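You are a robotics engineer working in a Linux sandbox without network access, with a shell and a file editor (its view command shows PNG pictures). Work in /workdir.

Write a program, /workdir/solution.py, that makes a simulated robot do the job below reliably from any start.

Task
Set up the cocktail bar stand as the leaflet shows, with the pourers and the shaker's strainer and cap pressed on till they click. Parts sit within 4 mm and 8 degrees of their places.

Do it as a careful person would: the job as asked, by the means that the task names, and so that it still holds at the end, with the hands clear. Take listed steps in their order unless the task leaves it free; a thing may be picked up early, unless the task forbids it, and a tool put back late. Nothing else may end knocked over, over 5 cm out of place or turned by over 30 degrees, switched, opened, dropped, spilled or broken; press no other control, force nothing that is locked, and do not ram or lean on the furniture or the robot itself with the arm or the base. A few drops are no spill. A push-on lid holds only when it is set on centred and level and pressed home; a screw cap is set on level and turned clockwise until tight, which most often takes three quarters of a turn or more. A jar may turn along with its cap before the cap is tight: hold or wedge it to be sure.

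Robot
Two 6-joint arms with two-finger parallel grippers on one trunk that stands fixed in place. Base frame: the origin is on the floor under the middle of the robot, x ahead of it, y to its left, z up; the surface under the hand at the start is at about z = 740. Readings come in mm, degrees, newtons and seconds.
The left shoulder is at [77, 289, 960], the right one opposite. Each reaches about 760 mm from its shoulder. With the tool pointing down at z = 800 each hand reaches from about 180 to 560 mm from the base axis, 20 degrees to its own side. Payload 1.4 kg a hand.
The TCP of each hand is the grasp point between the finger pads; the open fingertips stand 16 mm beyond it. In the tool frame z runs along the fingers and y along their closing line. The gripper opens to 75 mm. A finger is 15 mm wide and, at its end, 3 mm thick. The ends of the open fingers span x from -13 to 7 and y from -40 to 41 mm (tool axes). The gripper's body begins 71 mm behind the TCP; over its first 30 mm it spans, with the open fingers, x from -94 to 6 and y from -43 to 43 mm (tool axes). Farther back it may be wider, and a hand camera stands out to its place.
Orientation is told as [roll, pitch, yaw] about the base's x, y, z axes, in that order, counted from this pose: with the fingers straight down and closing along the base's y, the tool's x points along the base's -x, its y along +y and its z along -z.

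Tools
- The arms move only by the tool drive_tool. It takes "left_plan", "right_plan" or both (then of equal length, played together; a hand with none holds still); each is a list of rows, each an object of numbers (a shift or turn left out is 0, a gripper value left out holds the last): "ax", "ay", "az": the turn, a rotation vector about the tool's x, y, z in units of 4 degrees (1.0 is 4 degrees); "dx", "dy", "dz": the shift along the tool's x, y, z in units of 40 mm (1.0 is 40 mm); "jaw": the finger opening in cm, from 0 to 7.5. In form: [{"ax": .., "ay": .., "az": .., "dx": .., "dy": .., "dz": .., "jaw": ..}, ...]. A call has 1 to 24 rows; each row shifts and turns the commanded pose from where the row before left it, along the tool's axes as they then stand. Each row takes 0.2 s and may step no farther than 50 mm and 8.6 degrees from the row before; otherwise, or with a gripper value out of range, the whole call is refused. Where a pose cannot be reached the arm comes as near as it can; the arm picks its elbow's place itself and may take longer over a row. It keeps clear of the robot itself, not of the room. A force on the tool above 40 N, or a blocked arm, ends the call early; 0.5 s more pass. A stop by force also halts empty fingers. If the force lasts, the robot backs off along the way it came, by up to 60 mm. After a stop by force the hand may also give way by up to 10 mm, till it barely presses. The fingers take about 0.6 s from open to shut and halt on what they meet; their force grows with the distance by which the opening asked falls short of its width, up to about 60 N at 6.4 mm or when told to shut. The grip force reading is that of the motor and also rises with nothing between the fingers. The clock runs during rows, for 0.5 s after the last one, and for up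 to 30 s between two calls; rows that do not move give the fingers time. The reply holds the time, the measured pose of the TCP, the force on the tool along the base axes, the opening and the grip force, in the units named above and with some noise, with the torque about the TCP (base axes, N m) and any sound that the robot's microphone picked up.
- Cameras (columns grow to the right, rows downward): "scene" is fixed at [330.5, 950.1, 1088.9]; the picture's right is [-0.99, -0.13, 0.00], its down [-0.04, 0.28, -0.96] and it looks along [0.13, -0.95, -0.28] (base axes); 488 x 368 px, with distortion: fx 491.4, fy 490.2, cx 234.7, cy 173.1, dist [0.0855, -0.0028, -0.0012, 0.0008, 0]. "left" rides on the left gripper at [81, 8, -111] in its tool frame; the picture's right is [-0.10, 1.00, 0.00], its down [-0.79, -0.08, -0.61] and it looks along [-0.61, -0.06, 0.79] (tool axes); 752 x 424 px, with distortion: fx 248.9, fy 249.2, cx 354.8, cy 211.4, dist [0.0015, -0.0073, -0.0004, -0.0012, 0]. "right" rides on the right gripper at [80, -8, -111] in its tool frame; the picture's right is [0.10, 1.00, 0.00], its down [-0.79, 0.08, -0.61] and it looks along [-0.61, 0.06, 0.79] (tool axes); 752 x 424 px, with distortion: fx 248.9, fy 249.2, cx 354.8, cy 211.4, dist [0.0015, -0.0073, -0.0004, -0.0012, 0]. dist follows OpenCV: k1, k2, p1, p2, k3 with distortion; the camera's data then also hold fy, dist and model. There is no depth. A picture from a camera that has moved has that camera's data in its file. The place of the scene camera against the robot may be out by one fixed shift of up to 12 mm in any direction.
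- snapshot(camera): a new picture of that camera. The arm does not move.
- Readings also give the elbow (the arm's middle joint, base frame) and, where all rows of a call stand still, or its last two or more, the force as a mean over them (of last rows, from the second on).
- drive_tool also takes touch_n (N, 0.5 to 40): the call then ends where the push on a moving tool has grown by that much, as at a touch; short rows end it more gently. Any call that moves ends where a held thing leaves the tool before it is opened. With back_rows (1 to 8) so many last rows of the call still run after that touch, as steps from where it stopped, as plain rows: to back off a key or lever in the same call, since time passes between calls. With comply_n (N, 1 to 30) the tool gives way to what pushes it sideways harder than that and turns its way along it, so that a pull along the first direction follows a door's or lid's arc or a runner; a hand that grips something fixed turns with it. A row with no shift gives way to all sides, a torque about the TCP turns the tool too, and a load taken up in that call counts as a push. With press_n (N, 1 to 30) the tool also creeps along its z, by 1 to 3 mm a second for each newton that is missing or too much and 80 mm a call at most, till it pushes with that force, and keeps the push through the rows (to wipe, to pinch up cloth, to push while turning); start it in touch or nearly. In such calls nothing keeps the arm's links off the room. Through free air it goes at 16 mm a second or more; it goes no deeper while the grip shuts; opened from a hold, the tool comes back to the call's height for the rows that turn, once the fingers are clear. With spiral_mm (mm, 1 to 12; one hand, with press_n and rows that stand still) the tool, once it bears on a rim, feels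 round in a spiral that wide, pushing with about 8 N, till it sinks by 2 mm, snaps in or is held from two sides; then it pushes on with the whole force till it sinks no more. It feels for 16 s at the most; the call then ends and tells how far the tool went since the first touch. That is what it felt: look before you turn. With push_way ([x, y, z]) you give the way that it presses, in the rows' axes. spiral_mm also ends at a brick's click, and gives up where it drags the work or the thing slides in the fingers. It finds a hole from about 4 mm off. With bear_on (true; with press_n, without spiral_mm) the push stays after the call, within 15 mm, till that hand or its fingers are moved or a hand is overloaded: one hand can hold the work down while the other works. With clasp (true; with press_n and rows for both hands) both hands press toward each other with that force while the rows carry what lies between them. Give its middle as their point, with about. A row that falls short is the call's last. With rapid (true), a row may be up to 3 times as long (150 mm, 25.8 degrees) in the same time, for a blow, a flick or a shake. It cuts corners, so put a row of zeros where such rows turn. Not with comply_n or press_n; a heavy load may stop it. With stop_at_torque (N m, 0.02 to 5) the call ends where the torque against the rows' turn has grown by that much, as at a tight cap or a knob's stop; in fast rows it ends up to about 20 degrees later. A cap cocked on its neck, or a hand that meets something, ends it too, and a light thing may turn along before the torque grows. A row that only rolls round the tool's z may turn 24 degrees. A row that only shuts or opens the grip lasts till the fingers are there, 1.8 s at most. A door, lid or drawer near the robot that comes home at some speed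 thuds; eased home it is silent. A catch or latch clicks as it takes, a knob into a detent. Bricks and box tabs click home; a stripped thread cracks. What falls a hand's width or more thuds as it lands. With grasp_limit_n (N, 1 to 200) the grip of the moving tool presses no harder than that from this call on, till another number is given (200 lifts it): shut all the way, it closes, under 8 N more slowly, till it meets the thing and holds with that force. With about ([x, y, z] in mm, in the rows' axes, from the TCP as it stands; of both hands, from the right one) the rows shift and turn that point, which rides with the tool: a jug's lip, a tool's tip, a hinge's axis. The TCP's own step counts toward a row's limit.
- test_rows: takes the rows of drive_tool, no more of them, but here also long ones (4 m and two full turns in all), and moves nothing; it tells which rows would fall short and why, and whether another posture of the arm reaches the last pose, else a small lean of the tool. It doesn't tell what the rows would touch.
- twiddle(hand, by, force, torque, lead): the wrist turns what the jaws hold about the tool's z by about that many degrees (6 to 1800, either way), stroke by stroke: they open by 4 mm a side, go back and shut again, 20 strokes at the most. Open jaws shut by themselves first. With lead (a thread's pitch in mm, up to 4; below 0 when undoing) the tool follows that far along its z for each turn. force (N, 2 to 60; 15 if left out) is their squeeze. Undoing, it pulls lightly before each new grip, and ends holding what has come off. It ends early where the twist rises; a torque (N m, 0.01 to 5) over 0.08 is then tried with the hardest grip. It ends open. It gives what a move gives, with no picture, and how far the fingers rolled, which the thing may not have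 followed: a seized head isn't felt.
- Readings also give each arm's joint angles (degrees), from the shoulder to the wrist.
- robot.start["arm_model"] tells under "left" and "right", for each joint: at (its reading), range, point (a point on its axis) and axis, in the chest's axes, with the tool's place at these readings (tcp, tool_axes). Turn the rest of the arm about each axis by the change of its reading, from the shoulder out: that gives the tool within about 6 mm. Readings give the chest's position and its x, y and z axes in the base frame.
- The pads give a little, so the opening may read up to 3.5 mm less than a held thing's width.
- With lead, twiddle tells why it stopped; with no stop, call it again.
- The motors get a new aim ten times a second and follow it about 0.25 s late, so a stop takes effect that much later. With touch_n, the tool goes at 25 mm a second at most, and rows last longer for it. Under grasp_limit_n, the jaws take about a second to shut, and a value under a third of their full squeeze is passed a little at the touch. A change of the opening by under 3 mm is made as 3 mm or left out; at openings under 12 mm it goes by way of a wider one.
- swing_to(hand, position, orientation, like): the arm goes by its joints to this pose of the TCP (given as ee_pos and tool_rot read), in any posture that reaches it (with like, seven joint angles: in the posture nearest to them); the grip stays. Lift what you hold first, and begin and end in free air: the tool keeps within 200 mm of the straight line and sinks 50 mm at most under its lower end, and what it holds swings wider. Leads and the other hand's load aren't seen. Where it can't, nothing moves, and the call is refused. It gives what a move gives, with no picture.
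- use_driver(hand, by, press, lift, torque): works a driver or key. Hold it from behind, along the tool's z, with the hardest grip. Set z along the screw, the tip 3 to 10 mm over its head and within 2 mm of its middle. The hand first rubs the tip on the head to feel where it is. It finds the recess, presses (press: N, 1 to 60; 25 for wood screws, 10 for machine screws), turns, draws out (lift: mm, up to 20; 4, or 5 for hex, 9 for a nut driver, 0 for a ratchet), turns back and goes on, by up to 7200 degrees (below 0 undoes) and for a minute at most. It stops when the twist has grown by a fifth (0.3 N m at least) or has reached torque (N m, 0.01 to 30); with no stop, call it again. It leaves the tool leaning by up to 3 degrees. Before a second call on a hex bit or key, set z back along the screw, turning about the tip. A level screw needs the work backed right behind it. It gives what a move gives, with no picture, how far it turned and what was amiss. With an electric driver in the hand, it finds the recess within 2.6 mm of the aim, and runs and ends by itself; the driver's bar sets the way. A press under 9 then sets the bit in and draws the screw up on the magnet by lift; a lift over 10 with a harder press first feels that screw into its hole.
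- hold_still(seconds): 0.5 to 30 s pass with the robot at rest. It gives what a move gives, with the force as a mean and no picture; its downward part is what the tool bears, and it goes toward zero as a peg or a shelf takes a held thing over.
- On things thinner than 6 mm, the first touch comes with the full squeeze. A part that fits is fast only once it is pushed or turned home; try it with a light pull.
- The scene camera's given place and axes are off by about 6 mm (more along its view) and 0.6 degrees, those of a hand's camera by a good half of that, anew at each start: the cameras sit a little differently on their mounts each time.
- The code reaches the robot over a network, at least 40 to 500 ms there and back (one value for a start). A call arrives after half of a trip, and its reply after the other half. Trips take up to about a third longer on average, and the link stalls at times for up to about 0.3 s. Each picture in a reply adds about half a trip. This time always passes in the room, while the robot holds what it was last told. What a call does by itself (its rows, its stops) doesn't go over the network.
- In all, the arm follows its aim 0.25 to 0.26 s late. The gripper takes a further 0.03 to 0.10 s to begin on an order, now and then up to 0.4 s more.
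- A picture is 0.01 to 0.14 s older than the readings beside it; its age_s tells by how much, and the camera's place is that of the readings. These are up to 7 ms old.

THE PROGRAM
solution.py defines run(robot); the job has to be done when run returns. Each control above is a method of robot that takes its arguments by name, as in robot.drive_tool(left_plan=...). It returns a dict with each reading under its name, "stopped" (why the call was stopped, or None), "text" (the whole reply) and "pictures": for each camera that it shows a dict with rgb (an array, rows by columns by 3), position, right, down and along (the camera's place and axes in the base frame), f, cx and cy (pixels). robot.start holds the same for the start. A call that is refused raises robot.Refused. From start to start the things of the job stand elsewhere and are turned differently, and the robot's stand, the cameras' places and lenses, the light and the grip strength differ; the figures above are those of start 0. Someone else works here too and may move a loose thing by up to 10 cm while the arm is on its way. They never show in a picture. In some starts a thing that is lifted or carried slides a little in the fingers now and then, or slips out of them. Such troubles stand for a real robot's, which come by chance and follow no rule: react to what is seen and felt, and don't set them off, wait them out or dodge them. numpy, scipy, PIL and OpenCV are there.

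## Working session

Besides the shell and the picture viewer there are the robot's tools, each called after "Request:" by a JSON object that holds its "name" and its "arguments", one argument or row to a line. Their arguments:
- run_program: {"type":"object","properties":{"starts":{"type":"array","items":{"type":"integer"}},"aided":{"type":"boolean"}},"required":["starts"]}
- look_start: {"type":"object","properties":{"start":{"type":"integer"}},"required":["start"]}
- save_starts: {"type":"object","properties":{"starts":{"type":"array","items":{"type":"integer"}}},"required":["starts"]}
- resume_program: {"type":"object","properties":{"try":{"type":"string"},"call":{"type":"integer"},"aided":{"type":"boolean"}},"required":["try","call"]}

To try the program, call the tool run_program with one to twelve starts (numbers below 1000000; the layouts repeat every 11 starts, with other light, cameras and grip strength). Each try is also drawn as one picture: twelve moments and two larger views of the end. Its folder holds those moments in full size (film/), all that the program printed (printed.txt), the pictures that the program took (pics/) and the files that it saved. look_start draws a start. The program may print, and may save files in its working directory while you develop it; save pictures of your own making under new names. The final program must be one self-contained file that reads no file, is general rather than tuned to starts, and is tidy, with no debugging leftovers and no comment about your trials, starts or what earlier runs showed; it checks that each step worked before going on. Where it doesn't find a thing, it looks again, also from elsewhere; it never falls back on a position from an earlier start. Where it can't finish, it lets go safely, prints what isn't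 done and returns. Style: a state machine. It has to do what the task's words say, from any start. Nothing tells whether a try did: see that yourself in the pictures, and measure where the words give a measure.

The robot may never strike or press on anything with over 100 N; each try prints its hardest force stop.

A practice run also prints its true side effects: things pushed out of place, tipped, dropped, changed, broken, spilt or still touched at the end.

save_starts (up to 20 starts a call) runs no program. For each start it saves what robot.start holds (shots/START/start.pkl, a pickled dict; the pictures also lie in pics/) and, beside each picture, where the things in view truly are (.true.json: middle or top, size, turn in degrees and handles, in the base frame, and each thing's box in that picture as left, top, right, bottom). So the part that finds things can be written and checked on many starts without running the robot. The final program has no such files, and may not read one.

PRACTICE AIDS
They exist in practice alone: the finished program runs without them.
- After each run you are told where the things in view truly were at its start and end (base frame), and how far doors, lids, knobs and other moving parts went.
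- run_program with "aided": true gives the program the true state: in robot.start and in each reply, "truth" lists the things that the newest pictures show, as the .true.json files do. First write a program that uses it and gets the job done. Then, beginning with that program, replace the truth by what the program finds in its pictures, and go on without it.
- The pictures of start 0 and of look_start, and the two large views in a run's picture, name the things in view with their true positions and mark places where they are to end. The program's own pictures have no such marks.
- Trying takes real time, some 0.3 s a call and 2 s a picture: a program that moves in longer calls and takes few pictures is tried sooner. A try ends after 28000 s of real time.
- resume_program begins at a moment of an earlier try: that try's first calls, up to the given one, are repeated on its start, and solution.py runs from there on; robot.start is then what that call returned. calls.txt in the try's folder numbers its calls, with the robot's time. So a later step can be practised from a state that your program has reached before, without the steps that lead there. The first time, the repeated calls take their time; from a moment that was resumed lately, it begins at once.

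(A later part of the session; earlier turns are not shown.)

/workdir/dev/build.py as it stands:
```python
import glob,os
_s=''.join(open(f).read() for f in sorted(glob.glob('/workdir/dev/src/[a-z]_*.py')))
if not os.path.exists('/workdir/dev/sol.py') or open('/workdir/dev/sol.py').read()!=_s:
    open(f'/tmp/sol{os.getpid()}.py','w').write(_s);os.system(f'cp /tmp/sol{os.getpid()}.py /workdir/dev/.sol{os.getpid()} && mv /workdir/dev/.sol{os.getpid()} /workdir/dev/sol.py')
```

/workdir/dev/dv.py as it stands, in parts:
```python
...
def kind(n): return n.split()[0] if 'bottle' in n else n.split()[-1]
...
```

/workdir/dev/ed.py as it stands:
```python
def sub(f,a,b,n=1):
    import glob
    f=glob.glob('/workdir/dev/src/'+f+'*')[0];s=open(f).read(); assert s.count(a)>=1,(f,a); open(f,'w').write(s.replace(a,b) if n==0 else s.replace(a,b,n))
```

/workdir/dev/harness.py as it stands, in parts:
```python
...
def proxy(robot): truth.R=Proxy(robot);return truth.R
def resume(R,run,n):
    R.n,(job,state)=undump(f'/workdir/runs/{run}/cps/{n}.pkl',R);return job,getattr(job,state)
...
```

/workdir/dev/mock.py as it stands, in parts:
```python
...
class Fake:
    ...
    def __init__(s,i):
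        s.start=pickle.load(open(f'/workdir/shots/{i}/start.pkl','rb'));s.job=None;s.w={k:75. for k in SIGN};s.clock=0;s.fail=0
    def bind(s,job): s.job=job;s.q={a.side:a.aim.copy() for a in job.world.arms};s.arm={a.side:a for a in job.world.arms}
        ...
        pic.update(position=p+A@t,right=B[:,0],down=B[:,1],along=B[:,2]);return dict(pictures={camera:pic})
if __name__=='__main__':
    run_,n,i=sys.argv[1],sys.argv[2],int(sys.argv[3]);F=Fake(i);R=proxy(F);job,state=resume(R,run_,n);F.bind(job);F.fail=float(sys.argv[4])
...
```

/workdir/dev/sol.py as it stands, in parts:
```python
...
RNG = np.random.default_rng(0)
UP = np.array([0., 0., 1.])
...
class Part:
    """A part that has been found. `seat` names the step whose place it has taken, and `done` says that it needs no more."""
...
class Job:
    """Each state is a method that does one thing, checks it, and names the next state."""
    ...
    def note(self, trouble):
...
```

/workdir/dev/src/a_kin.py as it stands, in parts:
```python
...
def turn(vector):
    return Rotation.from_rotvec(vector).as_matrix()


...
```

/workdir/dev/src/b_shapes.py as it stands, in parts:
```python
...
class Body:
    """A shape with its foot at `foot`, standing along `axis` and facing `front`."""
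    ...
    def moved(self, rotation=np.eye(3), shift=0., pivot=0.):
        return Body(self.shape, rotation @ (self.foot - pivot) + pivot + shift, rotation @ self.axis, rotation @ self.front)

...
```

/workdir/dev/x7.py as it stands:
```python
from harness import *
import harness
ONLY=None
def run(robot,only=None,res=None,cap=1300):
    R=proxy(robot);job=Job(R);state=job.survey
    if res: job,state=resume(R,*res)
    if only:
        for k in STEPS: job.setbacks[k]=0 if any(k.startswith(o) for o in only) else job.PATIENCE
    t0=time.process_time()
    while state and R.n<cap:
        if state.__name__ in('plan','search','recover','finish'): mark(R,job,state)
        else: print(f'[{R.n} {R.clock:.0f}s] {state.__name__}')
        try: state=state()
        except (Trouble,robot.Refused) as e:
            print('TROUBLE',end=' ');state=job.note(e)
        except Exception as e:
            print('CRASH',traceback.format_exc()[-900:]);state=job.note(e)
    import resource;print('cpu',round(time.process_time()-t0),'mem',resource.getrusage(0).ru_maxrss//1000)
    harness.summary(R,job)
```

```bash
cd /workdir/dev; cat src/e_find.py; cat harness.py; cat dv.py
```

```text
# ---------------------------------------------------------------- finding the parts

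CELL = 3


def view_weight(view, points):
    return view.shows(points) * np.minimum(300 / norm(points - view.eye), 1.3) ** 2


def floor_grid(area):
    """Points over ((x0, x1), (y0, y1)); x grows with the column and y with the row."""
    return np.mgrid[area[0][0]:area[0][1]:CELL, area[1][0]:area[1][1]:CELL, 0:1][..., 0].T.astype(np.float32)


def overhead(views, grid, wanted):
    """Maps of the grid, averaged over the views. `wanted` holds (level, colour); without colour it is the edges."""
    totals, weights = dict.fromkeys(wanted, 0.), {level: .3 for level, _ in wanted}
    for view in views:
        for level in weights:
            points = grid + np.float32(level * UP)
            pixels, weight = view.project(points), np.float32(view_weight(view, points))[..., None]
            weights[level] = weights[level] + weight
            for colour in {colour for at, colour in wanted if at == level}:
                image = sample(view.likeness(colour), pixels) if colour else edge_field(sample(view.contrast(), pixels))
                totals[level, colour] = totals[level, colour] + weight * image
        view.cache.clear()
    return {key: total / weights[key[0]] for key, total in totals.items()}


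def match_outline(field, points, ways):
    """How well level edges, given about their origin, fit an overhead edge map at each cell."""
    reach = int(np.abs(points[:, :2]).max() / CELL) + 2
    kernel = np.zeros((2 * reach + 1, 2 * reach + 1, 2), np.float32)
    column, row = (points[:, :2] / CELL).round().astype(int).T + reach
    np.add.at(kernel, (row, column), -doubled(ways) / len(points))
    return sum(cv2.filter2D(cv2.GaussianBlur(field[..., k], (0, 0), .6), -1, kernel[..., k]) for k in (0, 1))


def best_cell(grid, score_at, settings):
    """The x, y and setting with the highest score."""
    scores = np.array([score_at(setting) for setting in settings])
    k, row, column = np.unravel_index(scores.argmax(), scores.shape)
    return *grid[row, column, :2], settings[k]


def find_rack(views, stand):
    rack = Board(RACK_SIZE, RACK_HOLES)
    grid, level = floor_grid(((250, 800), (-700, 700))), TABLE + rack.thickness
    maps = overhead(views, grid, [(level, None), (level, 'pine')])
    pine = cv2.blur(maps[level, 'pine'], (25, 25)) * (stand.distance(grid + level * UP) > 35)
    points, ways = rack.edges(UP)
    rack.put(*best_cell(grid, lambda yaw: pine ** .5 * match_outline(maps[level, None], points @ turn(-yaw * UP),
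                                                                     ways @ turn(-yaw * UP)), np.radians(np.arange(-60, 61, 1.5))))
    return rack


def find_leaflet(views, stand):
    """The leaflet leans back behind the stand; its foot is where the table ends and paper begins."""
    grid = floor_grid(((stand.origin[0] + 50, 1000), (-700, 700)))
    paper = overhead(views, grid, [(TABLE, 'paper')])[TABLE, 'paper']
    patch = floor_grid(((-240, 241), (-240, 241)))

    def score_at(yaw):
        back, left = np.moveaxis(patch @ turn(yaw * UP), -1, 0)[:2]
        inside = (back > 0) & (np.abs(left) < LEAFLET_SIZE[1] / 2)
        return cv2.filter2D(paper, -1, np.float32((2. * inside - 1) * (np.abs(back) < 20) * (np.abs(left) < 235)))

    x, y, yaw = best_cell(grid, score_at, np.radians(np.arange(-30, 31, 2)))
    leaflet = Board(LEAFLET_SIZE, {})
    leaflet.axes = turn(yaw * UP) @ turn([0, LEAFLET_LEAN - np.pi / 2, 0])
    leaflet.origin = [x, y, TABLE] + leaflet.axes[:, 0] * leaflet.half[0]
    return leaflet


def find_bystanders(views, stand):
    """The low round things near the table's two ends, each as a drum that covers it."""
    drums = []
    for side in (-1, 1):
        grid = floor_grid(((300, 800), sorted(stand.origin[1] + side * np.array([380, 680]))))
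        edges = overhead(views, grid, [(TABLE + 18, None)])[TABLE + 18, None]
        out = heading(np.linspace(0, 2 * np.pi, 160, endpoint=False))
        x, y, radius = best_cell(grid, lambda radius: match_outline(edges, radius * out, np.cross(UP, out)), np.arange(44, 66, 2))
        drums.append(Body(Shape([(0, radius + 3), (30, radius + 3)]), [x, y, TABLE]))
    return drums


class Posture:
    """A way in which a kind of part may rest: on the table or in the rack, or else on top of `board`."""

    def __init__(self, kind, lying, board=None):
        self.kind, self.board, self.floor = kind, board, board.origin[2] if board else TABLE if lying else kind.floor
        self.bodies = [kind.resting(lying, self.floor, yaw) for yaw in np.radians(np.arange(0, 360 if lying else 1, 15))]
        self.levels = [round(z / 2) * 2 for z in self.bodies[0].at(kind.heights)[:, 2]]
        self.rim = 0 if lying else kind.rim
        self.lowest_seen = TABLE + RACK_SIZE[2] - 4 if self.floor == RACK_FLOOR else self.floor - 5


def likely_spots(views, postures, area, solids):
    """For each posture the places where the views agree on the part's colour and on its rim."""
    grid, spots = floor_grid(area), {}
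    wanted = [(level, posture.kind.colour) for posture in postures for level in posture.levels]
    maps = overhead(views, grid, wanted + [(posture.levels[-1], None) for posture in postures if posture.rim])
    for posture in postures:
        kind = posture.kind
        colour = np.mean([maps[level, kind.colour] for level in posture.levels], axis=0)
        score = cv2.GaussianBlur(colour, (0, 0), .3 + kind.shape.radius / 10)
        if posture.rim:
            out = heading(np.linspace(0, 2 * np.pi, 90, endpoint=False))
            score = (.3 + score) * match_outline(maps[posture.levels[-1], None], posture.rim * out, np.cross(UP, out))
        else:
            score = score - .8 * cv2.GaussianBlur(colour, (0, 0), 3 + kind.shape.radius / 2)
        for solid in solids:
            score *= solid.distance(grid + (posture.lowest_seen + 17) * UP) > 5
        if posture.board:
            score *= posture.board.under(grid)
        peaks = (score == cv2.dilate(score, np.ones((9, 9)))) & (score > .02)
        spots[posture] = grid[peaks][np.argsort(-score[peaks])[:5 + 2 * kind.count]]
    return spots


def find_parts(views, postures, area, solids):
    """Candidates (score, kind, body), best first, from colour and outline in several views. A sure one scores 1."""
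    trials = [(posture, body.moved(shift=spot)) for posture, spots in likely_spots(views, postures, area, solids).items()
              for spot in spots for body in posture.bodies]
    if not trials:
        return []
    shifts = np.mgrid[-8:8.1:2, -8:8.1:2, 0:1].reshape(3, -1).T
    closeness = np.array([view_weight(view, np.array([body.at(posture.kind.heights[-1]) for posture, body in trials]))
                          for view in views])
    closeness *= closeness >= np.sort(closeness, axis=0)[-min(6, len(views))]
    totals, weights = np.zeros((len(trials), len(shifts))), np.full(len(trials), .4)
    for view, close in zip(views, closeness):
        for k in np.flatnonzero(close):
            posture, body = trials[k]
            kind, (points, ways) = posture.kind, body.edges(view.eye)
            seen = view.shows(points) & (points[:, 2] > posture.lowest_seen)
            if seen.sum() > 10:
                weight = close[k] * seen.mean()
                pixels = view.project(points[seen]) + (view.project(body.middle + shifts) - view.project(body.middle))[:, None]
                outline = dot(sample(view.edge_field(1.5), pixels), doubled(view.normals(points[seen], ways[seen]))).mean(1)
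                colour = sample(view.likeness(kind.colour), view.project(body.at(kind.heights) + shifts[:, None])).mean((1, 2))
                totals[k] += weight * outline.clip(0) * (.3 + colour) / kind.sure
                weights[k] += weight
        view.cache.clear()
    return sorted(((score.max(), posture.kind, body.moved(shift=shifts[score.argmax()]))
                   for score, (posture, body) in zip(totals / weights[:, None], trials)), key=lambda found: -found[0])


def find_label(views, bottle, colour, solids):
    """The bottle, facing the way in which its glass is covered by the label."""
    angles = np.radians(np.arange(360))
    out = heading(angles) @ bottle.axes.T
    points = bottle.at(LABEL_HEIGHTS)[:, None] + bottle.shape.radius * out
    votes, weights = 0., .05
    for view in views:
        weight = view_weight(view, points) * (dot(out, unit(view.eye - points)) - .2).clip(0) ** 2
        weight[weight > 0] *= ~hidden_by(solids, view.eye, points[weight > 0])
        light = sample(view.rgb, view.project(points)) / view.wood
        hue = (light @ HUES)[..., 1:] / (light.mean(-1, keepdims=True) + .1)
        glass, paper = np.array(COLOURS[colour][:2]), np.array(COLOURS['label'][:2])
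        votes += (weight * np.tanh(6 * (.4 - (hue - paper) @ (glass - paper) / norm(glass - paper) ** 2))).sum(0)
        weights += weight.sum(0)
    cover = np.tanh((LABEL_REACH - np.abs(wrap(angles[:, None] - angles))) / .05)
    score = cover @ (votes / weights) + .02 * np.cos(angles[:, None] - angles) @ (1 / (1 + weights))
    return Body(bottle.shape, bottle.foot, bottle.axis, out[score.argmax()])


def fit_body(view, body, spread, pivot, hidden, blurs=(3, 2, 1.2)):
    """Fit a part's outline in one view. Gives the body, what the view tells of its pose, and the share found."""
    def edges(rotation, shift):
        points, ways = body.moved(rotation, shift, pivot).edges(view.eye)
        good = view.shows(points)
        good[good] = ~hidden(points[good])
        return points[good], ways[good]

    twist, information, found = fit_edges(view, edges, pivot, spread, blurs)
    return body.twisted(twist, pivot), information, found


def spread_along(axes, turns, shifts):
    """A covariance of turn and shift, from their sizes along the columns of `axes`."""
    both = np.kron(np.eye(2), axes)
    return both @ np.diag(np.r_[turns, shifts] ** 2) @ both.T


def resting_spread(body, loose=1.):
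    """How far a resting part may be from where it is thought to be."""
    turns = [.02 * loose, .02 * loose, .15] if body.lies else [.004, .004, .001] if body.shape.stands else [.03, .03, .001]
    return spread_along(np.eye(3), np.multiply(turns, loose), [4 * loose, 4 * loose, .7 * loose ** (1 + body.lies)])


def sight(view, kind, body, solids, spread):
    """A resting part in a close view: its body, the doubt that is left, and how well it shows (0 if it doesn't)."""
    def hidden(points):
        return hidden_by(solids, view.eye, points)

    seen, information, found = fit_body(view, body, spread, body.at(kind.heights[-1]), hidden, (4, 3, 2, 1.2))
    points, _ = seen.edges(view.eye)
    found *= min(3 * (view.shows(points) & ~hidden(points)).mean(), 1) if found else 0
    say('    sight', seen.middle - body.middle, ang(seen.axes @ body.axes.T), round(found, 2), round(view.colour_fill(seen, kind.colour), 2), truth(kind, seen))  #dbg
    keep(view, 'sight_' + kind.name, body=seen, was=body, solids=solids)  #dbg
    shown = found > .15 and view.colour_fill(seen, kind.colour) > .08
    return seen, np.linalg.inv(np.linalg.inv(spread) + information), found * shown


def confirm(views, kind, body, solids):
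    """Fit a part in each view, within what the ones before allow. Gives how well they show it (0 unless two do) and its body."""
    spread, scores = resting_spread(body, 2), []
    for view in views:
        seen, left, found = sight(view, kind, body, solids, spread)
        if found:
            body, spread = seen, left + np.diag([.004] * 3 + [1.5] * 3) ** 2
            scores.append(found)
    return sum(scores) * (len(scores) > 1), body
import sys,os,pickle,time,traceback
sys.path.insert(0,'/workdir/dev')
from sol import *
import sol
np.set_printoptions(precision=1,suppress=True,linewidth=170)
class Proxy:
    def __init__(s,robot): s._r=robot;s.n=0;s.start=robot.start;s.Refused=robot.Refused;s.log=[];s.truth={};s.clock=0;s.note(robot.start)
    def note(s,r):
        s.clock=r.get('clock',s.clock);s.last_truth=r.get('truth') or getattr(s,'last_truth',None)
        if r.get('truth'): s.log.append((s.n,s.clock,[(t['name'],t['centre'],t['tilt'],t['yaw']) for t in r['truth']]))
    def __getattr__(s,k):
        if k.startswith('_'): raise AttributeError(k)
        f=getattr(s._r,k)
        def call(**kw):
            s.n+=1;r=f(**kw);s.note(r)
            if k!='snapshot':
                ex={a:b for a,b in r.items() if b and type(s._r).__name__!='Fake' and not any(w in a for w in ('ee_pos','tool_rot','contact_force','wrist_torque','width','joint angles','elbow','chest','truth','text','stops so far','pictures','clock','allow','gripper_force','mean'))}
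                if ex: print('   ! call',s.n,k,ex)
            return r
        return call
class Pk(pickle.Pickler):
    def persistent_id(s,o):
        if isinstance(o,Proxy): return 'robot'
        if isinstance(o,Kind): return 'K'+o.name
        if isinstance(o,Shape): return next(('S'+k.name for k in KINDS.values() if k.shape is o),None)
def dump(o,name):
    with open(name,'wb') as f: Pk(f).dump(o)
def undump(name,robot=None):
    u=pickle.Unpickler(open(name,'rb'));u.persistent_load=lambda i: robot if i=='robot' else KINDS[i[1:]] if i[0]=='K' else KINDS[i[1:]].shape
    return u.load()
def checkpoint(R,o,tag):
    dump((R.n,o),f'cp_{tag}.pkl');print(f'CHECKPOINT {tag} call {R.n} clock {R.clock}')
def restore(R,run,tag):
    R.n,o=undump(f'/workdir/runs/{run}/cp_{tag}.pkl',R);return o
def keep(view,tag,**extra):
    v=copy.copy(view);v.cache={};v.truth=truth.R.last_truth;v.call=truth.R.n;v.__dict__.update(extra);os.makedirs('views',exist_ok=True);keep.n+=1
    dump(v,f'views/{keep.n:03d}_{tag}.pkl')
keep.n=0
def tkind(n): return n.split()[0] if 'bottle' in n else n.split()[-1]
def truth_of(R,kind,near=None):
    L=[t for t in R.last_truth or [] if tkind(t['name'])==kind]
    if near is not None: L=sorted(L,key=lambda t:norm(np.array(t['centre'])-near))[:1]
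    return [(t['centre'],'tilt',t['tilt'],'yaw',t['yaw'],t['foot_top_z']) for t in L]

def ang(R): return np.degrees(turn_of(R))
def perr(arm,tcp,axes,point=np.zeros(3)):
    p,A=arm.pose;return (p+A@point-tcp-axes@point).round(1),ang(A@axes.T).round(1)
def truth(kind,body):
    L=[t for t in truth.R.last_truth or [] if tkind(t['name'])==kind.name]
    if not L: return ''
    t=min(L,key=lambda t:norm(np.array(t['centre'])-body.middle));return f"T{(np.array(t['centre'])-body.middle).round().astype(int).tolist()} z{t['foot_top_z']} tilt{t['tilt']} yaw{t['yaw']}"
def say(*a): print(*a)
for _k in ('ang','perr','truth','say','keep'): setattr(sol,_k,globals()[_k])
class Pk(Pk):
    def persistent_id(s,o):
        if isinstance(o,Step): return 'T'+o.name
        if isinstance(o,Shape) and not any(k.shape is o for k in KINDS.values()): return None
        return super().persistent_id(o)
def undump(name,robot=None):
    u=pickle.Unpickler(open(name,'rb'));u.persistent_load=lambda i: robot if i=='robot' else KINDS[i[1:]] if i[0]=='K' else STEPS[i[1:]] if i[0]=='T' else KINDS[i[1:]].shape
    return u.load()
def proxy(robot): truth.R=Proxy(robot);return truth.R
def resume(R,run,n):
    R.n,(job,state)=undump(f'/workdir/runs/{run}/cps/{n}.pkl',R);return job,getattr(job,state)
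def mark(R,job,state):
    os.makedirs('cps',exist_ok=True);dump((R.n,(job,state.__name__)),f'cps/{R.n}.pkl');print(f'[{R.n} {R.clock:.0f}s] {state.__name__}')

def summary(R,job):
    pickle.dump(R.log,open('truthlog.pkl','wb'))
    print('setbacks',{k:v for k,v in job.setbacks.items() if v},'calls',R.n,'clock',R.clock)
    print('.'*2400)
import sys,os,pickle,time; sys.path.insert(0,'/workdir/dev'); exec(open('/workdir/dev/build.py').read())
from sol import *
import sol
from du import grid,jpg,srun,snaps,mount
np.set_printoptions(precision=2,suppress=True,linewidth=170)
def draw(v,pts,col=(0,255,255),k=3,box=None,im=None):
    u=v.project(pts)
    if box is None: box=np.r_[u.min(0)-12,u.max(0)+12].astype(int).clip(0,[751,423,752,424])
    if im is None: im=cv2.resize(v.rgb[box[1]:box[3],box[0]:box[2]],None,fx=k,fy=k,interpolation=cv2.INTER_CUBIC)
    for p in (u-box[:2]+.5)*k-.5: cv2.circle(im,tuple((p*8).round().astype(int).tolist()),6,col,-1,8,3)
    return im
def up(im): return np.ascontiguousarray(im[::-1,::-1])
def oldviews(run):
    V=[]
    for s in snaps(run):
        if s['cam']=='scene': continue
        Rm,tm=mount(s['side']);R=s['Rc']@Rm.T
        v=View(s['pic'],s['side'],inverse(s['side'],s['pc']-R@tm,R),s['w']);v.eye,v.axes=s['pc'],s['Rc'];v.cq=s['cq'];v.truth=s['r'].get('truth');v.tag=s['tag']
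        v.mask_hand(tm,Rm);v.learn_wood();V.append(v)
    return V
def calibrated(run,i,verbose=False,n=99):
    start=pickle.load(open(f'/workdir/shots/{i}/start.pkl','rb'));stand=Board(STAND_SIZE,STAND_HOLES,STAND_RINGS);C=Calibration(start,stand)
    V=[]
    for s in snaps(run)[:n]:
        if s['cam']=='scene': continue
        tm,Rm=C.told_mount[s['side']];R=s['Rc']@Rm.T
        V.append(mkview(C,s))
    for side in SIGN: assert C.fit_mount([v for v in V if v.side==side][:10])
    for v in V: v.mask_hand(*C.mount[v.side])
    C.guess_stand(V)
    if verbose: print('guess',C.prior[:3])
    def seen(v): C.pose_view(v);p=stand.edges(v.eye)[0];return (v.shows(p)/norm(p-v.eye)).sum()
    todo=sorted(V,key=seen,reverse=True)
    for _ in range(2):
        rest=[]
        for v in todo:
            v.dbg=None
            if C.sight_stand(v): C.update(3 if len(C.sightings[v.side])<3 else 1);v.ok=True
            else: rest.append(v);v.ok=False
            v.cache={}
        todo=rest
    for v in todo: C.pose_view(v);v.dbg=v.dbg or (0,0,0)
    return C,V

def mkview(C,s):
    tm,Rm=C.told_mount[s['side']];R=s['Rc']@Rm.T;q=inverse(s['side'],s['pc']-R@tm,R)
    v=View(s['pic'],s['side'],C.flexed(s['side'],q,0 if s['cq'] is None else s['cq']-q),s['w']);v.truth=s['r'].get('truth');v.tag=s['tag'];C.pose_view(v);v.mask_hand(*C.mount[v.side])
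    try: v.learn_wood()
    except Exception: v.wood=np.array([150.,110,75])
    return v
def rect(v,foot,axis,R,H,k=5,h0=-5):
    side=unit(np.cross(axis,v.eye-foot));h,r=np.mgrid[H:h0:-1/k,-R:R:1/k]
    im=cv2.remap(v.rgb,v.project(foot+h[...,None]*axis+r[...,None]*side).astype(np.float32),None,cv2.INTER_CUBIC)
    for a in range(0,int(H),10):
        y=int((H-a)*k);im[y,:8]=255;im[y,-8:]=255;cv2.putText(im,str(a),(9,y+4),0,.35,(255,255,0))
    for a in range(-int(R//5)*5,int(R),5): im[-6-6*(a%10==0):,int((R+a)*k)]=255
    return im
def truths(V,i):
    T={}
    L=[t for v in V for t in (v.truth or [])]
    import glob,json
    for t in L: T[(t['name'],round(t['centre'][0]/15),round(t['centre'][1]/15))]=t
    out=[]
    for t in T.values():
        if not any(o['name']==t['name'] and np.hypot(*(np.array(o['centre'])-t['centre'])[:2])<8 for o in out): out.append(t)
    return out
def kind(n): return n.split()[0] if 'bottle' in n else n.split()[-1]
def load(i):
    C,V=pickle.load(open(f'/tmp/cal{i}.pkl','rb'));T=truths(V,i);w=pickle.load(open(f'/tmp/w{i}.pkl','rb'))
    for t in T: c=np.array(t['centre'][:2]);t['xy']=c+np.r_[1,(c-[480,0])/300]@w;t['kind']=kind(t['name'])
    return C,V,T
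```

```bash
cd /workdir/dev; cat src/f_move.py src/h_plan.py; ls /tmp/cal*.pkl; ls ../runs/036_start0/cps | sort -n | head -3; cat py; cat use.sh
```

```text
# ---------------------------------------------------------------- driving an arm

class Trouble(Exception):
    """A step went wrong in a way that a fresh look and a new try may mend."""


class OutOfReach(Trouble):
    """The arm cannot get there."""


class Arm:
    """One arm, driven by its joints: `aim` is what the motors are told, `read` is where they have got to."""

    STIFFNESS = np.array([80., 80., 80., 10., 10., 10.])
    SLIP = np.radians([.08, .15, .2, .15, .1, .1])

    def __init__(self, robot, side, calibration):
        self.robot, self.side, self.calibration = robot, side, calibration
        self.clicks = 0
        self.take(robot.start)
        self.aim = self.read
        # Each joint trails its aim by a bias, plus its friction in the way it last moved. Both are learnt.
        self.trail = np.radians([(0, .3), (-.3, 1.3), (-.2, .5), (0, .7), (0, .7), (0, .5)])
        self.trail_doubt = np.radians([.1, .4, .25, .25, .2, .2])[:, None, None] ** 2 * np.eye(2)

    def listen(self, reply):
        self.clicks += any(sound in str(reply.get('heard')) for sound in ('snap', 'click'))
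        return reply

    def take(self, reply):
        self.reply, self.opening = self.listen(reply), reply[f'{self.side}_width']
        azimuth, shoulder, _, elbow, pitch, swing, roll = np.radians(reply[f'{self.side}_joint angles'])
        mirror = -SIGN[self.side]
        self.read = np.array([mirror * azimuth, shoulder, elbow, pitch, mirror * (np.pi / 2 - swing), mirror * roll])
        self.sharpen(reply[f'{self.side}_ee_pos'], read_axes(reply[f'{self.side}_tool_rot']), np.zeros(3), .0005)

    def sharpen(self, place, axes, point, doubt):
        """Readings are rounded; the told place of a point of the tool, with the tool's axes, sharpens the joints'."""
        noise = np.array([.04] * 3 + [.0005] * 3)
        tcp, now, _ = forward(self.side, self.read)
        misfit = np.r_[place - tcp - now @ point, turn_of(axes @ now.T)] / noise
        slope = self.jacobian(point) / noise[:, None]
        self.read = self.read + np.linalg.solve(slope.T @ slope + np.eye(6) / doubt ** 2, slope.T @ misfit)

    def tool(self, read):
        return self.calibration.tool(self.side, self.calibration.flexed(self.side, read))

    def joints_for(self, tcp, axes):
        return self.calibration.joints_for(self.side, tcp, axes)

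    @property
    def pose(self):
        return self.calibration.tool(self.side, self.calibration.flexed(self.side, self.read, self.aim - self.read))

    def look(self):
        picture = self.listen(self.robot.snapshot(camera=self.side))['pictures'][self.side]
        place, axes = self.calibration.told_mount[self.side]
        self.sharpen(picture['position'], picture_axes(picture) @ axes.T, place, .001)
        view = View(picture, self.side, self.calibration.flexed(self.side, self.read, self.aim - self.read), self.opening)
        self.calibration.pose_view(view)
        view.mask_hand(*self.calibration.mount[self.side])
        view.learn_wood()
        return view

    def rest(self):
        """Make the present reading the aim, which also makes the aim known after a call that ended early."""
        tcp, axes, _ = forward(self.side, self.read)
        self.aim = self.read
        self.take(self.robot.swing_to(hand=self.side, position=tcp.tolist(), like=self.reply[f'{self.side}_joint angles'],
                                      orientation=Rotation.from_matrix(axes @ FINGERS_DOWN).as_euler('xyz', True).tolist()))

    def paced(self, path, step):
        """The path cut into rows of at most `step` mm, and of as much turn as suits that."""
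        tcp, axes, _ = forward(self.side, path)
        lengths = np.maximum(norm(np.diff(tcp, axis=0)), 330 * norm(turn_of(axes[:-1].transpose(0, 2, 1) @ axes[1:])))
        along = np.r_[0, np.cumsum(lengths + 1e-6)]
        marks = np.linspace(0, along[-1], int(along[-1] / step) + 2)[1:]
        return np.column_stack([np.interp(marks, along, joint) for joint in path.T])

    def drive(self, aims, jaw=None, **options):
        """Play one row for each aim."""
        aims = np.vstack([self.paced(np.array(pair), 44) for pair in zip([self.aim, *aims], aims)])
        tcp, axes, _ = forward(self.side, np.vstack([self.aim, aims]))
        back = axes[:-1].transpose(0, 2, 1)
        steps = np.c_[apply(back, np.diff(tcp, axis=0)) / 40, np.degrees(turn_of(back @ axes[1:])) / 4]
        rows = [dict(zip(('dx', 'dy', 'dz', 'ax', 'ay', 'az'), step)) for step in steps.tolist()]
        if jaw is not None:
            rows[0]['jaw'] = float(np.clip(jaw, 0, 75)) / 10
        for first in range(0, len(rows), 24):
            self.take(self.robot.drive_tool(**{f'{self.side}_plan': rows[first:first + 24]}, **options))
            why = self.reply['stopped']
            if why or any('reach' in key for key in self.reply):
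                self.rest()
                raise Trouble(why) if why else OutOfReach(f'the {self.side} arm fell short')
        self.aim = aims[-1]

    def relax(self):
        """Stop pushing on whatever the tool touches."""
        self.drive([self.read + self.trail[:, 0]])

    def place_of(self, point):
        tcp, axes = self.pose
        return tcp + axes @ point

    def set_jaw(self, opening, **options):
        self.drive([self.aim], opening, **options)

    def with_friction(self, path):
        """The aims that make the joints follow `path`, and the way in which each joint moved last."""
        bias, friction = self.trail.T
        way, aims = np.clip((self.aim - self.read - bias) / friction, -1, 1), []
        for before, now in zip([self.read, *path], path):
            way = np.clip(way + (now - before) / .002, -1, 1)
            aims.append(now + bias + way * friction)
        return aims, way

    def learn_friction(self, way, moved):
        for k in np.flatnonzero(moved & (np.abs(way) == 1)):
            row, doubt = np.array([1., way[k]]), self.trail_doubt[k] + np.diag([.001, .0005]) ** 2
            gain = doubt @ row / (row @ doubt @ row + .005 ** 2)
            self.trail[k] += gain * np.clip(self.aim[k] - self.read[k] - row @ self.trail[k], -.012, .012)
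            self.trail_doubt[k] = doubt - np.outer(gain, row @ doubt)
        self.trail[:, 1] = self.trail[:, 1].clip(.003, .045)

    def follow(self, corners, step, jaw=None, free=True):
        """Go by the joints through the corners, easing into each. `free` says that nothing will be touched."""
        path, before = [], self.read
        for start, end in zip([self.read, *corners], corners):
            rows = self.paced(start + np.linspace(0, 1, 20)[:, None] * (end - start), step)
            path += [*rows[:-1], end + .25 * (np.vstack([start, rows])[-2] - end), end]
        self.trace(np.array(path), jaw, free)

    def loading(self, force, point):
        """How far the aims must lie beyond the joints for `point` of the tool to push with `force`."""
        return force @ self.jacobian(point)[:3] / 1000 / self.STIFFNESS

    def trace(self, path, jaw=None, free=True, load=0.):
        if not joint_room(path).min() > min(-1, joint_room(self.read) - 1):
            raise OutOfReach(f'a move is out of the {self.side} arm\'s reach')
        aims, way = self.with_friction(path)
        aims = np.array(aims) + load
        before = np.vstack([self.read, path])[max(len(path) - 4, 0)]
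        self.drive(aims, jaw)
        if free:
            self.learn_friction(way, way * (self.read - before) > .01)

    def line(self, tcp, axes, step, pivot=np.zeros(3)):
        """Readings along a straight move of `pivot`, a point in the tool's frame."""
        start, start_axes = self.tool(self.read)
        rotation = turn_of(axes @ start_axes.T)
        first, last = start + start_axes @ pivot, tcp + axes @ pivot
        share = np.linspace(0, 1, int(max(norm(last - first), 200 * norm(rotation)) / step) + 2)[1:, None]
        axes = turn(share * rotation) @ start_axes
        return self.joints_for(first + share * (last - first) - axes @ pivot, axes)

    def slide(self, tcp, axes, step, free=True, pivot=np.zeros(3)):
        self.trace(self.line(tcp, axes, step, pivot), free=free)

    def lift(self, height, step=8):
        """Go straight up, as far as the arm reaches."""
        tcp, axes = self.tool(self.read)
        path = self.line(tcp + max(height, 1) * UP, axes, step)
        path = path[np.minimum.accumulate(joint_room(path)) > -1]
        if len(path):
            with contextlib.suppress(OutOfReach):
                self.trace(path, free=False)

    def dip(self, point, depth):
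        """Lower a point of the tool by the shoulder alone, so that no other joint slips."""
        bias, friction = self.trail[1]
        start = max(self.aim[1], self.read[1] + bias + .6 * friction)
        aims = np.tile(self.aim, (7, 1))
        aims[:, 1] = np.linspace(start, max(start, self.read[1] + bias + friction) - depth / self.jacobian(point)[2, 1], len(aims))
        self.drive(aims)

    def sink(self, point, level, stride=4.):
        """Lower a point of the tool to a level, or until it rests on something."""
        stalls, height = 0, self.place_of(point)[2]
        while stalls < 2 and height > level + .8:
            depth, before = min(height - level, stride), height
            self.dip(point, depth)
            height = self.place_of(point)[2]
            stalls = stalls + 1 if before - height < .3 * depth else 0

    def line_up(self, tcp, axes, point, height, within, tries, step=2):
        """Bring `point` of the tool to where a dip by `height` takes it to its place in this pose. Gives what settle gives."""
        fall = self.jacobian(point)[:3, 1]
        tcp = tcp + height * fall / fall[2]
        if norm(tcp + axes @ point - self.place_of(point)) > 4:
            self.slide(tcp, axes, step, free=False, pivot=point)
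        return self.settle(tcp, axes, point, within, tries, fall)

    def jacobian(self, point):
        """How a point of the tool shifts (mm) and the tool turns with each joint."""
        tcp, axes, _ = forward(self.side, self.read + 1e-5 * np.eye(7, 6))
        place = tcp + axes @ point
        return np.c_[place[:6] - place[6], turn_of(axes[:6] @ axes[6].T)].T / 1e-5

    def settle(self, tcp, axes, point, within, tries, fall=-UP):
        """Nudge the joints until `point` of the tool is where this pose has it. Gives what is left, in tolerances.

        Sideways errors count as they will be once the point has gone on along `fall` to its proper height.
        """
        weights, (bias, friction) = np.eye(6), self.trail.T
        weights[:2, 2] = -fall[:2] / fall[2]
        weights /= np.array(within)[:, None]
        for count in range(tries + 1):
            now, now_axes = self.pose
            error = weights @ np.r_[tcp + axes @ point - now - now_axes @ point, turn_of(axes @ now_axes.T)]
            blocked = (np.abs(self.aim - self.read - bias) > friction + .03).any()
            if norm(error) < 1 or count == tries or blocked:
                return norm(error)
            slope = weights @ self.jacobian(point)
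            # Few joints should move, since each one that does may slip too far.
            choices = []
            for moving in np.mgrid[(slice(2),) * 6].reshape(6, -1).T[1:]:
                used = slope * moving
                change = np.linalg.solve(used.T @ used + np.eye(6) / .03 ** 2, used.T @ error)
                choices.append((norm(error - used @ change) ** 2 + ((used * self.SLIP) ** 2).sum(), change))
            change = min(choices, key=lambda choice: choice[0])[1]
            way, lag = np.sign(change), self.aim - self.read - bias
            push = np.maximum(way * lag, .85 * friction) + np.maximum(.8 * np.abs(change), .6 * self.SLIP)
            self.drive([self.read + bias + np.where(way, way * push, .8 * lag)])


# ---------------------------------------------------------------- choosing how to hold a part

SPINS = turn(np.radians(np.arange(0, 360, 10))[:, None] * UP)


class Grip:
    """A way to hold a part: the part in the tool's frame, its width between the pads, and a penalty."""

    def __init__(self, held, width, penalty, spare=9.):
        self.held, self.width, self.penalty = held, width, penalty
        self.opening = min(width + 2 * spare, 75)
        self.balls = hand_balls(self.opening)

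    def holding(self, held):
        """The same grip, with the part as it has come to sit in it."""
        return Grip(held, self.width, 0., (self.opening - self.width) / 2)

    def poses(self, body, spins=SPINS):
        """The tool's poses that hold `body` so, for each spin about the body's axis."""
        axes = body.axes @ spins @ self.held.axes.T
        return body.foot - axes @ self.held.foot, axes


def side_grip(shape, height, lean, penalty, pad=(-3., 0., 7.), spare=9.):
    """The pads on the part's sides at `height`, the fingers leaning by `lean` degrees from its axis."""
    down = np.array([np.sin(np.radians(lean)), 0, np.cos(np.radians(lean))])
    width = 2 * shape.radius_at(height + np.arange(-8, 9)).max()
    return Grip(Body(shape, pad + height * down, -down, np.cross([0, 1, 0], down)), width, penalty, spare)


def end_grip(shape, sign, penalty):
    """The pads on the two ends of a short part."""
    axis = np.array([0., sign, 0.])
    return Grip(Body(shape, [0, 0, 10.5] - axis * shape.length / 2, axis, (1, 0, 0)), shape.length, penalty)


class Spot:
    """Where a part is or may be put. In a socket it sinks by `depth`; `rim` is the socket's body, if it has one."""

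    def __init__(self, body, depth=0, rim=None):
        self.body, self.depth, self.rim = body, depth, rim
        self.rise = depth + 19 if depth else 14


def hover_height(body, grip, axes):
    """How far the open hand must rise from its grip to be above the part."""
    top = (body.at([0, body.shape.length])[:, 2] + body.shape.radius * norm(body.axis[:2])).max()
    return np.maximum(top - (body.foot - axes @ grip.held.foot)[..., 2] + 28, 30)


def awkwardness(arm, tcp, axes, rise, balls, solids):
    """For each tool pose, how awkward it is to come down to it from `rise` higher; infinite where the arm can't."""
    tcp, axes = tcp + np.array([0, .35, 1])[:, None, None] * rise * UP, np.array([axes] * 3)
    joints = arm.joints_for(tcp, axes)
    room = joint_room(joints).min(0)
    good = (room > -.3) & (axes[0, :, 2, 2] < -.15)
    costs = np.full(len(good), np.inf)
    if good.any():
        gap, height = clearance(solids, arm.side, joints[:, good].reshape(-1, 6), tcp[:, good].reshape(-1, 3),
                                axes[:, good].reshape(-1, 3, 3), balls)
        gap, height = gap.reshape(3, -1).min(0), height.reshape(3, -1).min(0)
        posture = (joints[0, good, 4] / 1.) ** 2 + (joints[0, good, 5] / 1.8) ** 2 + 30 * axes[0, good, 2, 1] ** 2
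        tightness = 14 / gap.clip(2) + 4 * (2 - gap).clip(0) + 2 * (2 - height).clip(0) + 6 * (-height).clip(0)
        stretch = 12 / room[good].clip(1.5) + 6 * (1.5 - room[good]).clip(0)
        costs[good] = np.where((gap > -6) & (height > -3.5), stretch + tightness + posture, np.inf)
    return costs


def stance_costs(arm, grip, spot, solids):
    """For each spin, the cost of taking or leaving a part at a spot."""
    tcp, axes = grip.poses(spot.body)
    rise = np.maximum(hover_height(spot.body, grip, axes), spot.rise)[:, None]
    costs = awkwardness(arm, tcp, axes, rise, grip.balls, solids) + grip.penalty / 2
    good = np.isfinite(costs)
    if spot.depth and good.any():
        # A socket should be in the camera's sight, and is best seen from the front.
        mouth = spot.body.at(spot.depth + 3) + (spot.body.shape.profile[0, 1] + 3) * heading(np.arange(4) * np.pi / 2)
        eyes = tcp[good] + spot.rise * UP + axes[good] @ arm.calibration.mount[arm.side][0]
        hidden = hidden_by(solids, np.repeat(eyes, len(mouth), axis=0), np.tile(mouth, (len(eyes), 1)))
        costs[good] += 8 * hidden.reshape(len(eyes), -1).mean(1) + 2 - 2 * unit((eyes - spot.body.foot)[:, :2]) @ spot.body.front[:2]
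    return costs


def fingertip_grips(arm, body, solids):
    """A grip at any slant on the collar of a lying pourer, for fetching it out of a tight corner."""
    collar, balls = body.at(17.5), hand_balls(37)

    def costs(axes, depth):
        skew = np.degrees(np.arcsin(np.abs(axes[..., 1] @ body.axis).clip(0, 1)))
        penalty = 3 + (skew / 14) ** 2 + (depth - 10.5) ** 2 / 2 + 1000 * (skew > 50)
        return awkwardness(arm, collar - depth[:, None] * axes[..., 2], axes, 40, balls, solids) + penalty, penalty, skew

    axes = turn(RNG.normal(0, .3, (6000, 1)) * heading(RNG.uniform(0, 7, 6000))) @ tool_axes(
        np.arctan2(*(collar - arm_base(arm.side))[1::-1]) + RNG.uniform(-2.2, 2.2, 6000), RNG.uniform(-.3, .9, 6000))
    depth = RNG.uniform(10.5, 13, 6000)
    for spread in (.08, .04, .02):
        best = np.argsort(costs(axes, depth)[0])[:8]
        axes = np.vstack([axes[best], turn(RNG.normal(0, spread, (400, 3))) @ np.repeat(axes[best], 50, axis=0)])
        depth = np.r_[depth[best], np.repeat(depth[best], 50) + RNG.normal(0, .4, 400)].clip(10, 13)
    cost, penalty, skew = costs(axes, depth)
    return [Grip(body.seen_from(collar - depth[k] * axes[k, :, 2], axes[k]), 20 + .15 * skew[k], 2 * penalty[k], 8.5 - .075 * skew[k])
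            for k in np.argsort(cost)[:1] if cost[k] < 1000]


class Route:
    """The cheapest chain of picks and puts that gets a part to its seat, by way of spare spots if need be."""

    STEP = 8.

    def __init__(self, arms, grips, spots, solids):
        """The first spot is the seat. A bottle that doesn't face as the seat's body does has to be turned there."""
        self.ways = [(arm, grip) for arm in arms for grip in grips]
        self.spots, self.solids = spots, solids
        costs = np.array([self.table(spot) for spot in spots])
        turns = np.arange(len(SPINS))
        self.plus, self.minus = (turns[:, None] + turns) % len(turns), (turns[:, None] - turns) % len(turns)
        # to_go[spot, k]: the cost from a part at that spot with its front at spin k; in_hand[way, k] likewise.
        self.to_go = np.full((len(spots), len(turns)), np.inf)
        self.to_go[0] = (spots[0].body.shape is BOTTLE) * (turns > 0) * (12 + 2 * np.minimum(turns, len(turns) - turns))
        for _ in range(4):
            self.in_hand = (costs[:, :, None] + self.to_go[:, None, self.plus]).min((0, 3))
            self.to_go[1:] = self.STEP + (costs[1:, :, None] + self.in_hand[:, self.minus]).min((1, 3))

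    def table(self, spot):
        return np.array([stance_costs(arm, grip, spot, self.solids) for arm, grip in self.ways])

    def first_pick(self, spot, noise):
        """Cost, arm, grip and spin for taking the part where it is."""
        costs = self.table(spot) + self.in_hand[:, self.minus[0]]
        way, spin = np.unravel_index((costs + noise * RNG.random(costs.shape)).argmin(), costs.shape)
        return costs[way, spin], *self.ways[way], SPINS[spin]

    def next_put(self, arm, grip, noise):
        """Cost, spot and spin for a part that is held by `grip`, whose front is the part's."""
        costs = np.array([stance_costs(arm, grip, spot, self.solids) for spot in self.spots]) + self.to_go
        spot, spin = np.unravel_index((costs + noise * RNG.random(costs.shape)).argmin(), costs.shape)
        return costs[spot, spin], self.spots[spot], SPINS[spin]
/tmp/cal0.pkl
/tmp/cal1.pkl
/tmp/cal10.pkl
/tmp/cal2.pkl
/tmp/cal3.pkl
/tmp/cal4.pkl
/tmp/cal5.pkl
/tmp/cal6.pkl
/tmp/cal7.pkl
/tmp/cal8.pkl
/tmp/cal9.pkl
65.pkl
99.pkl
135.pkl
#!/bin/bash
PYTHONPATH=/workdir/dev:$PYTHONPATH exec python3 "$@"
#!/bin/bash
cd /workdir/dev && python3 build.py && python3 -c "import $1" && printf "import sys\nsys.path.insert(0,'/workdir/dev')\nfrom $1 import run\n# $(date)\n" > ../solution.py
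```

```bash
cd /workdir/dev; python3 - <<'E'
s=open('mock.py').read()
i=s.index("if __name__")
s=s[:i]+'''def rebuild(R,run_,n):
    old,_=resume(R,run_,n);job=Job(R);w=job.world=old.world
    for b in [p.body for p in w.parts]+w.fixtures[3:]:
        if not hasattr(b.shape,'stands'): b.shape.__init__(b.shape.profile)
    w.parts=[Part(p.kind,Body(p.kind.shape,p.body.foot,p.body.axis,p.body.front)) for p in w.parts]
    w.fixtures[3:]=[Body(b.shape,b.foot) for b in w.fixtures[3:]]
    return job
if __name__=='__main__':
    run_,n,i=sys.argv[1],sys.argv[2],int(sys.argv[3]);F=Fake(i);R=proxy(F);job=rebuild(R,run_,n);state=job.choose;F.bind(job);F.fail=float(sys.argv[4])
    for a in job.world.arms: a.read=a.aim.copy();a.trail[:]=[0,.003];a.learn_friction=lambda *a:0
    sol.keep=lambda *a,**k:0
    if len(sys.argv)<6: sol.say=lambda *a:0
    ss=sol.sight
    def sight(v,k,b,*a):
        _,sp,_=ss(v,k,b,*a);return b,sp,.5*(random.random()>F.fail*3)
    sol.sight=sight
    rh=sol.refit_held;sol.refit_held=lambda w,p,h,v,*a:(rh(w,p,h,v,*a) and h)
    rt=sol.refit_tip;sol.refit_tip=lambda a,h,v:(rt(a,h,v) and h)
    fp=sol.find_place;sol.find_place=lambda w,p,s,h,v:fp(w,p,s,h,v) and s.body
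    sl=sol.sight_label;sol.sight_label=lambda w,p:sl(w,p) and p.body.moved(turn(random.choice([0,0,.1])*UP),0,p.body.foot)
    def find_parts(views,postures,area,solids):
        x,y=np.mean(area,1);p=random.choice(postures[:2])
        if x>400: x,y=330,-330
        return [(1.,p.kind,random.choice(p.bodies).moved(shift=[x+dx,y+dy,0])) for dx,dy in RNG.normal(0,40,(4,2))]
    sol.find_parts=find_parts
    L=[]
    while state:
        L.append(state.__name__)
        if state.__name__=='choose': print(job.step and job.step.name,R.n,' '.join(L));L=[]
        try: state=state()
        except Trouble as e: state=job.note(e)
'''
open('mock.py','w').write(s)
E
python3 build.py; time ./py mock.py 036_start3 65 3 0 2>&1 | cut -c1-220 | tail -50
```

```text
green pourer 1022 plan_press approach grasp press release inspect choose
green 1039 check_label approach grasp twist release inspect choose
green 1043 check_label choose
tin 1132 plan approach grasp lift carry insert lower withdraw insert lower withdraw insert lower withdraw insert lower withdraw insert lower withdraw insert lower release inspect choose
strainer: the part does not go in
strainer: there is no room to work the part in
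strainer 1291 plan approach grasp lift carry insert lower withdraw insert lower withdraw insert lower withdraw insert lower withdraw insert lower withdraw insert lower withdraw insert lower withdraw recover try_again car
strainer 1317 plan approach grasp lift carry insert lower release inspect choose
strainer 1317 plan_press choose
cap 1341 plan approach grasp lift carry insert lower release inspect choose
cap 1341 plan_press choose
jigger: the part does not go in
jigger: there is no room to work the part in
jigger 1502 plan approach grasp lift carry insert lower withdraw insert lower withdraw insert lower withdraw insert lower withdraw insert lower withdraw insert lower withdraw insert lower withdraw recover try_again carry
jigger: the part does not go in
jigger: there is no room to work the part in
jigger 1662 plan approach grasp lift carry insert lower withdraw insert lower withdraw insert lower withdraw insert lower withdraw insert lower withdraw insert lower withdraw insert lower withdraw recover try_again carry
jigger: the part does not go in
jigger: there is no room to work the part in
jigger 1822 plan approach grasp lift carry insert lower withdraw insert lower withdraw insert lower withdraw insert lower withdraw insert lower withdraw insert lower withdraw insert lower withdraw recover try_again carry
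jigger: the part does not go in
jigger: there is no room to work the part in
jigger 1994 plan approach grasp lift carry insert lower withdraw insert lower withdraw insert lower withdraw insert lower withdraw insert lower withdraw insert lower withdraw insert lower withdraw recover try_again carry
jigger: the part does not go in
jigger 2101 plan approach grasp lift carry insert lower withdraw insert lower withdraw insert lower withdraw insert lower withdraw insert lower withdraw insert lower withdraw insert lower withdraw recover try_again put_a
jar 2125 plan approach grasp lift carry insert lower release inspect choose
stirrer 2155 plan approach grasp lift carry sight_tip peck lower release inspect choose
muddler: the part does not go in
muddler: the part does not go in
muddler 2351 plan approach grasp lift carry insert lower withdraw insert lower withdraw insert lower withdraw insert lower withdraw insert lower withdraw insert lower withdraw insert lower withdraw recover try_again carr
muddler: the part does not go in
muddler: the part does not go in
muddler 2546 plan approach grasp lift carry insert lower withdraw insert lower withdraw insert lower withdraw insert lower withdraw insert lower withdraw insert lower withdraw insert lower withdraw recover try_again carr
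muddler: the part does not go in
muddler: the part does not go in
muddler 2740 plan approach grasp lift carry insert lower withdraw insert lower withdraw insert lower withdraw insert lower withdraw insert lower withdraw insert lower withdraw insert lower withdraw recover try_again carr
muddler: the part does not go in
muddler: the part does not go in
muddler 2933 plan approach grasp lift carry insert lower withdraw insert lower withdraw insert lower withdraw insert lower withdraw insert lower withdraw insert lower withdraw insert lower withdraw recover try_again carr
muddler: the part does not go in
muddler 3040 plan approach grasp lift carry insert lower withdraw insert lower withdraw insert lower withdraw insert lower withdraw insert lower withdraw insert lower withdraw insert lower withdraw recover try_again put_
pick 1 3070 plan approach grasp lift carry sight_tip peck lower release inspect choose
pick 2 3101 plan approach grasp lift carry sight_tip peck lower release inspect choose
pick 3 3132 plan approach grasp lift carry sight_tip peck lower release inspect choose
pick 4 3164 plan approach grasp lift carry sight_tip peck lower release inspect choose
None 3174 review choose
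orange 3191 check_label approach grasp twist release inspect choose
orange 3195 check_label choose
green 3199 check_label choose
Not done: red, red pourer, jigger, muddler
real	3m35.424s
user	6m18.957s
sys	0m6.012s
```

```bash
cd /workdir/dev; sed -i 's/for a in job.world.arms: a.read=a.aim.copy();/for a in job.world.arms: a.loading=lambda f,p:0*a.read;a.read=a.aim.copy();/' mock.py; export OMP_NUM_THREADS=1 OPENBLAS_NUM_THREADS=1; (timeout 500 ./py mock.py 036_start3 65 3 0.03 > /tmp/m1.txt 2>&1 &  timeout 500 ./py mock.py 036_start3 65 3 0.08 > /tmp/m2.txt 2>&1; wait); tail -12 /tmp/m1.txt | cut -c1-200; echo; tail -12 /tmp/m2.txt | cut -c1-200; cat /tmp/m1.txt /tmp/m2.txt | grep ':' | cut -d: -f2 | sort | uniq -c | sort -rn | head -20
```

```text
  File "/workdir/dev/mock.py", line 60, in <module>
    try: state=state()
               ~~~~~^^
  File "/workdir/dev/sol.py", line 1933, in plan
    route = routes(world, step, part, staged)
  File "/workdir/dev/sol.py", line 1866, in routes
    spots += table_spots(world, part, shape.stands, lying)
             ~~~~~~~~~~~^^^^^^^^^^^^^^^^^^^^^^^^^^^^^^^^^^
  File "/workdir/dev/sol.py", line 1850, in table_spots
    poses = [kind.resting(False, TABLE)] * upright + [kind.resting(True, TABLE, yaw) for yaw in np.arange(12 * lying) * np.pi / 6]
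            ~~~~~~~~~~~~~~~~~~~~~~~~~~~~~^~~~~~~~~
TypeError: can't multiply sequence by non-int of type 'numpy.bool'

pick 4: the part was not found
pick 4 982 plan recover choose
None 992 review choose
orange: fake
orange 1004 search recover choose
orange: fake
orange: fake
orange: slip
orange 1021 check_label recover make_sure recover make_sure recover make_sure choose
orange 1025 check_label choose
green 1030 check_label choose
Not done: red, red pourer, pick 4
     25  fake
     24  slip
     11  the part is not where it was
      4  the part was not found
      2  the part is lost
      1  state=state()
      1  red, red pourer, pick 4
      1  can't multiply sequence by non-int of type 'numpy.bool'
      1 
```

```bash
cd /workdir/dev; grep -n "stands\|\.lies" src/b_shapes.py; grep -n "red" /tmp/m2.txt | cut -c1-160 | head -30; cat src/b_shapes.py | sed -n '/^class Kind/,$p'
```

```text
144:        self.stands = self.profile[0, 1] > 10
164:        self.lies = self.axis[2] < .7
265:        self.count, self.floor, self.lies, self.rim = count, floor, lies, rim
20:red: slip
21:red 258 plan recover choose
22:red: fake
23:red 261 plan recover choose
24:red: the part is not where it was
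25:red: fake
26:red 279 plan approach recover recover make_sure choose
27:red: the part is not where it was
28:red: the part is lost
29:red 295 plan approach recover make_sure recover choose
30:red: slip
31:red 301 search recover choose
32:red: the part was not found
33:red 301 plan recover choose
127:Not done: red, red pourer, pick 4
class Kind:
    """A kind of part: its shape, the heights on it that show its colour, and the score of a sure find."""

    def __init__(self, name, shape, colour, heights, sure, count=1, floor=TABLE, lies=False, rim=0):
        self.name, self.shape, self.colour, self.heights, self.sure = name, shape, colour, heights, sure
        self.count, self.floor, self.lies, self.rim = count, floor, lies, rim

    def resting(self, lying, floor, yaw=0.):
        """The part on a floor, over the origin: upright, or on its side with its top toward the heading `yaw`."""
        if not lying:
            return Body(self.shape, floor * UP)
        height, radius = self.shape.profile.T
        slopes = np.linspace(-.4, .4, 81)
        lifts = (radius + slopes[:, None] * (.45 * self.shape.length - height)).max(1)
        slope = slopes[lifts.argmin()]
        axis = unit(heading(np.float64(yaw)) + slope * UP)
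        foot = (floor + lifts.min()) * UP - .45 * self.shape.length * axis
        return Body(self.shape, foot - (foot + np.mean(self.heights) * axis) * [1, 1, 0], axis)


RACK_FLOOR = 744.
KINDS = {kind.name: kind for kind in (
    *(Kind(colour, BOTTLE, colour, (20, 62, 82), .25) for colour in ('orange', 'green', 'red')),
    Kind('jar', JAR, 'brass', (58, 68), .3),
    Kind('tin', TIN, 'steel', (100,), .25, rim=27),
    Kind('strainer', STRAINER, 'steel', (30, 45), .22, rim=14),
    Kind('jigger', JIGGER, 'steel', (50,), .28, rim=20.5),
    Kind('cap', CAP, 'steel', (24,), .25, rim=14.5),
    Kind('muddler', MUDDLER, 'walnut', (45, 90, 132), .25, floor=RACK_FLOOR),
    Kind('stirrer', STIRRER, 'steel', (141,), .2, floor=RACK_FLOOR),
    Kind('pick', PICK, 'olive', (79,), .14, count=4, floor=RACK_FLOOR),
    Kind('pourer', POURER, 'brass', (18,), .14, count=3, lies=True))}
```

```bash
cd /workdir/dev; python3 - <<'E'
from ed import sub
sub('b','self.stands = self.profile[0, 1] > 10','self.stands = bool(self.profile[0, 1] > 10)')
sub('b','self.lies = self.axis[2] < .7','self.lies = bool(self.axis[2] < .7)')
sub('i','''                candidates = [other for other in candidates if other not in rivals]
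''','''                candidates = [other for other in candidates if not any(other is rival for rival in rivals)]
''')
E
sed -i 's/cap=1300/cap=2200/' x7.py; python3 build.py; export OMP_NUM_THREADS=1 OPENBLAS_NUM_THREADS=1; (timeout 400 ./py mock.py 036_start3 65 3 0.03 > /tmp/m1.txt 2>&1 &  timeout 400 ./py mock.py 036_start3 65 3 0.05 > /tmp/m2.txt 2>&1; wait); tail -4 /tmp/m1.txt | cut -c1-200; echo; tail -4 /tmp/m2.txt | cut -c1-200; ./use.sh x7
```

```text
green 755 check_label recover make_sure choose
green 759 check_label choose
red 763 check_label choose
The stand is set up.

red: fake
red 1028 check_label recover recover make_sure choose
red 1032 check_label choose
Not done: pick 4
```

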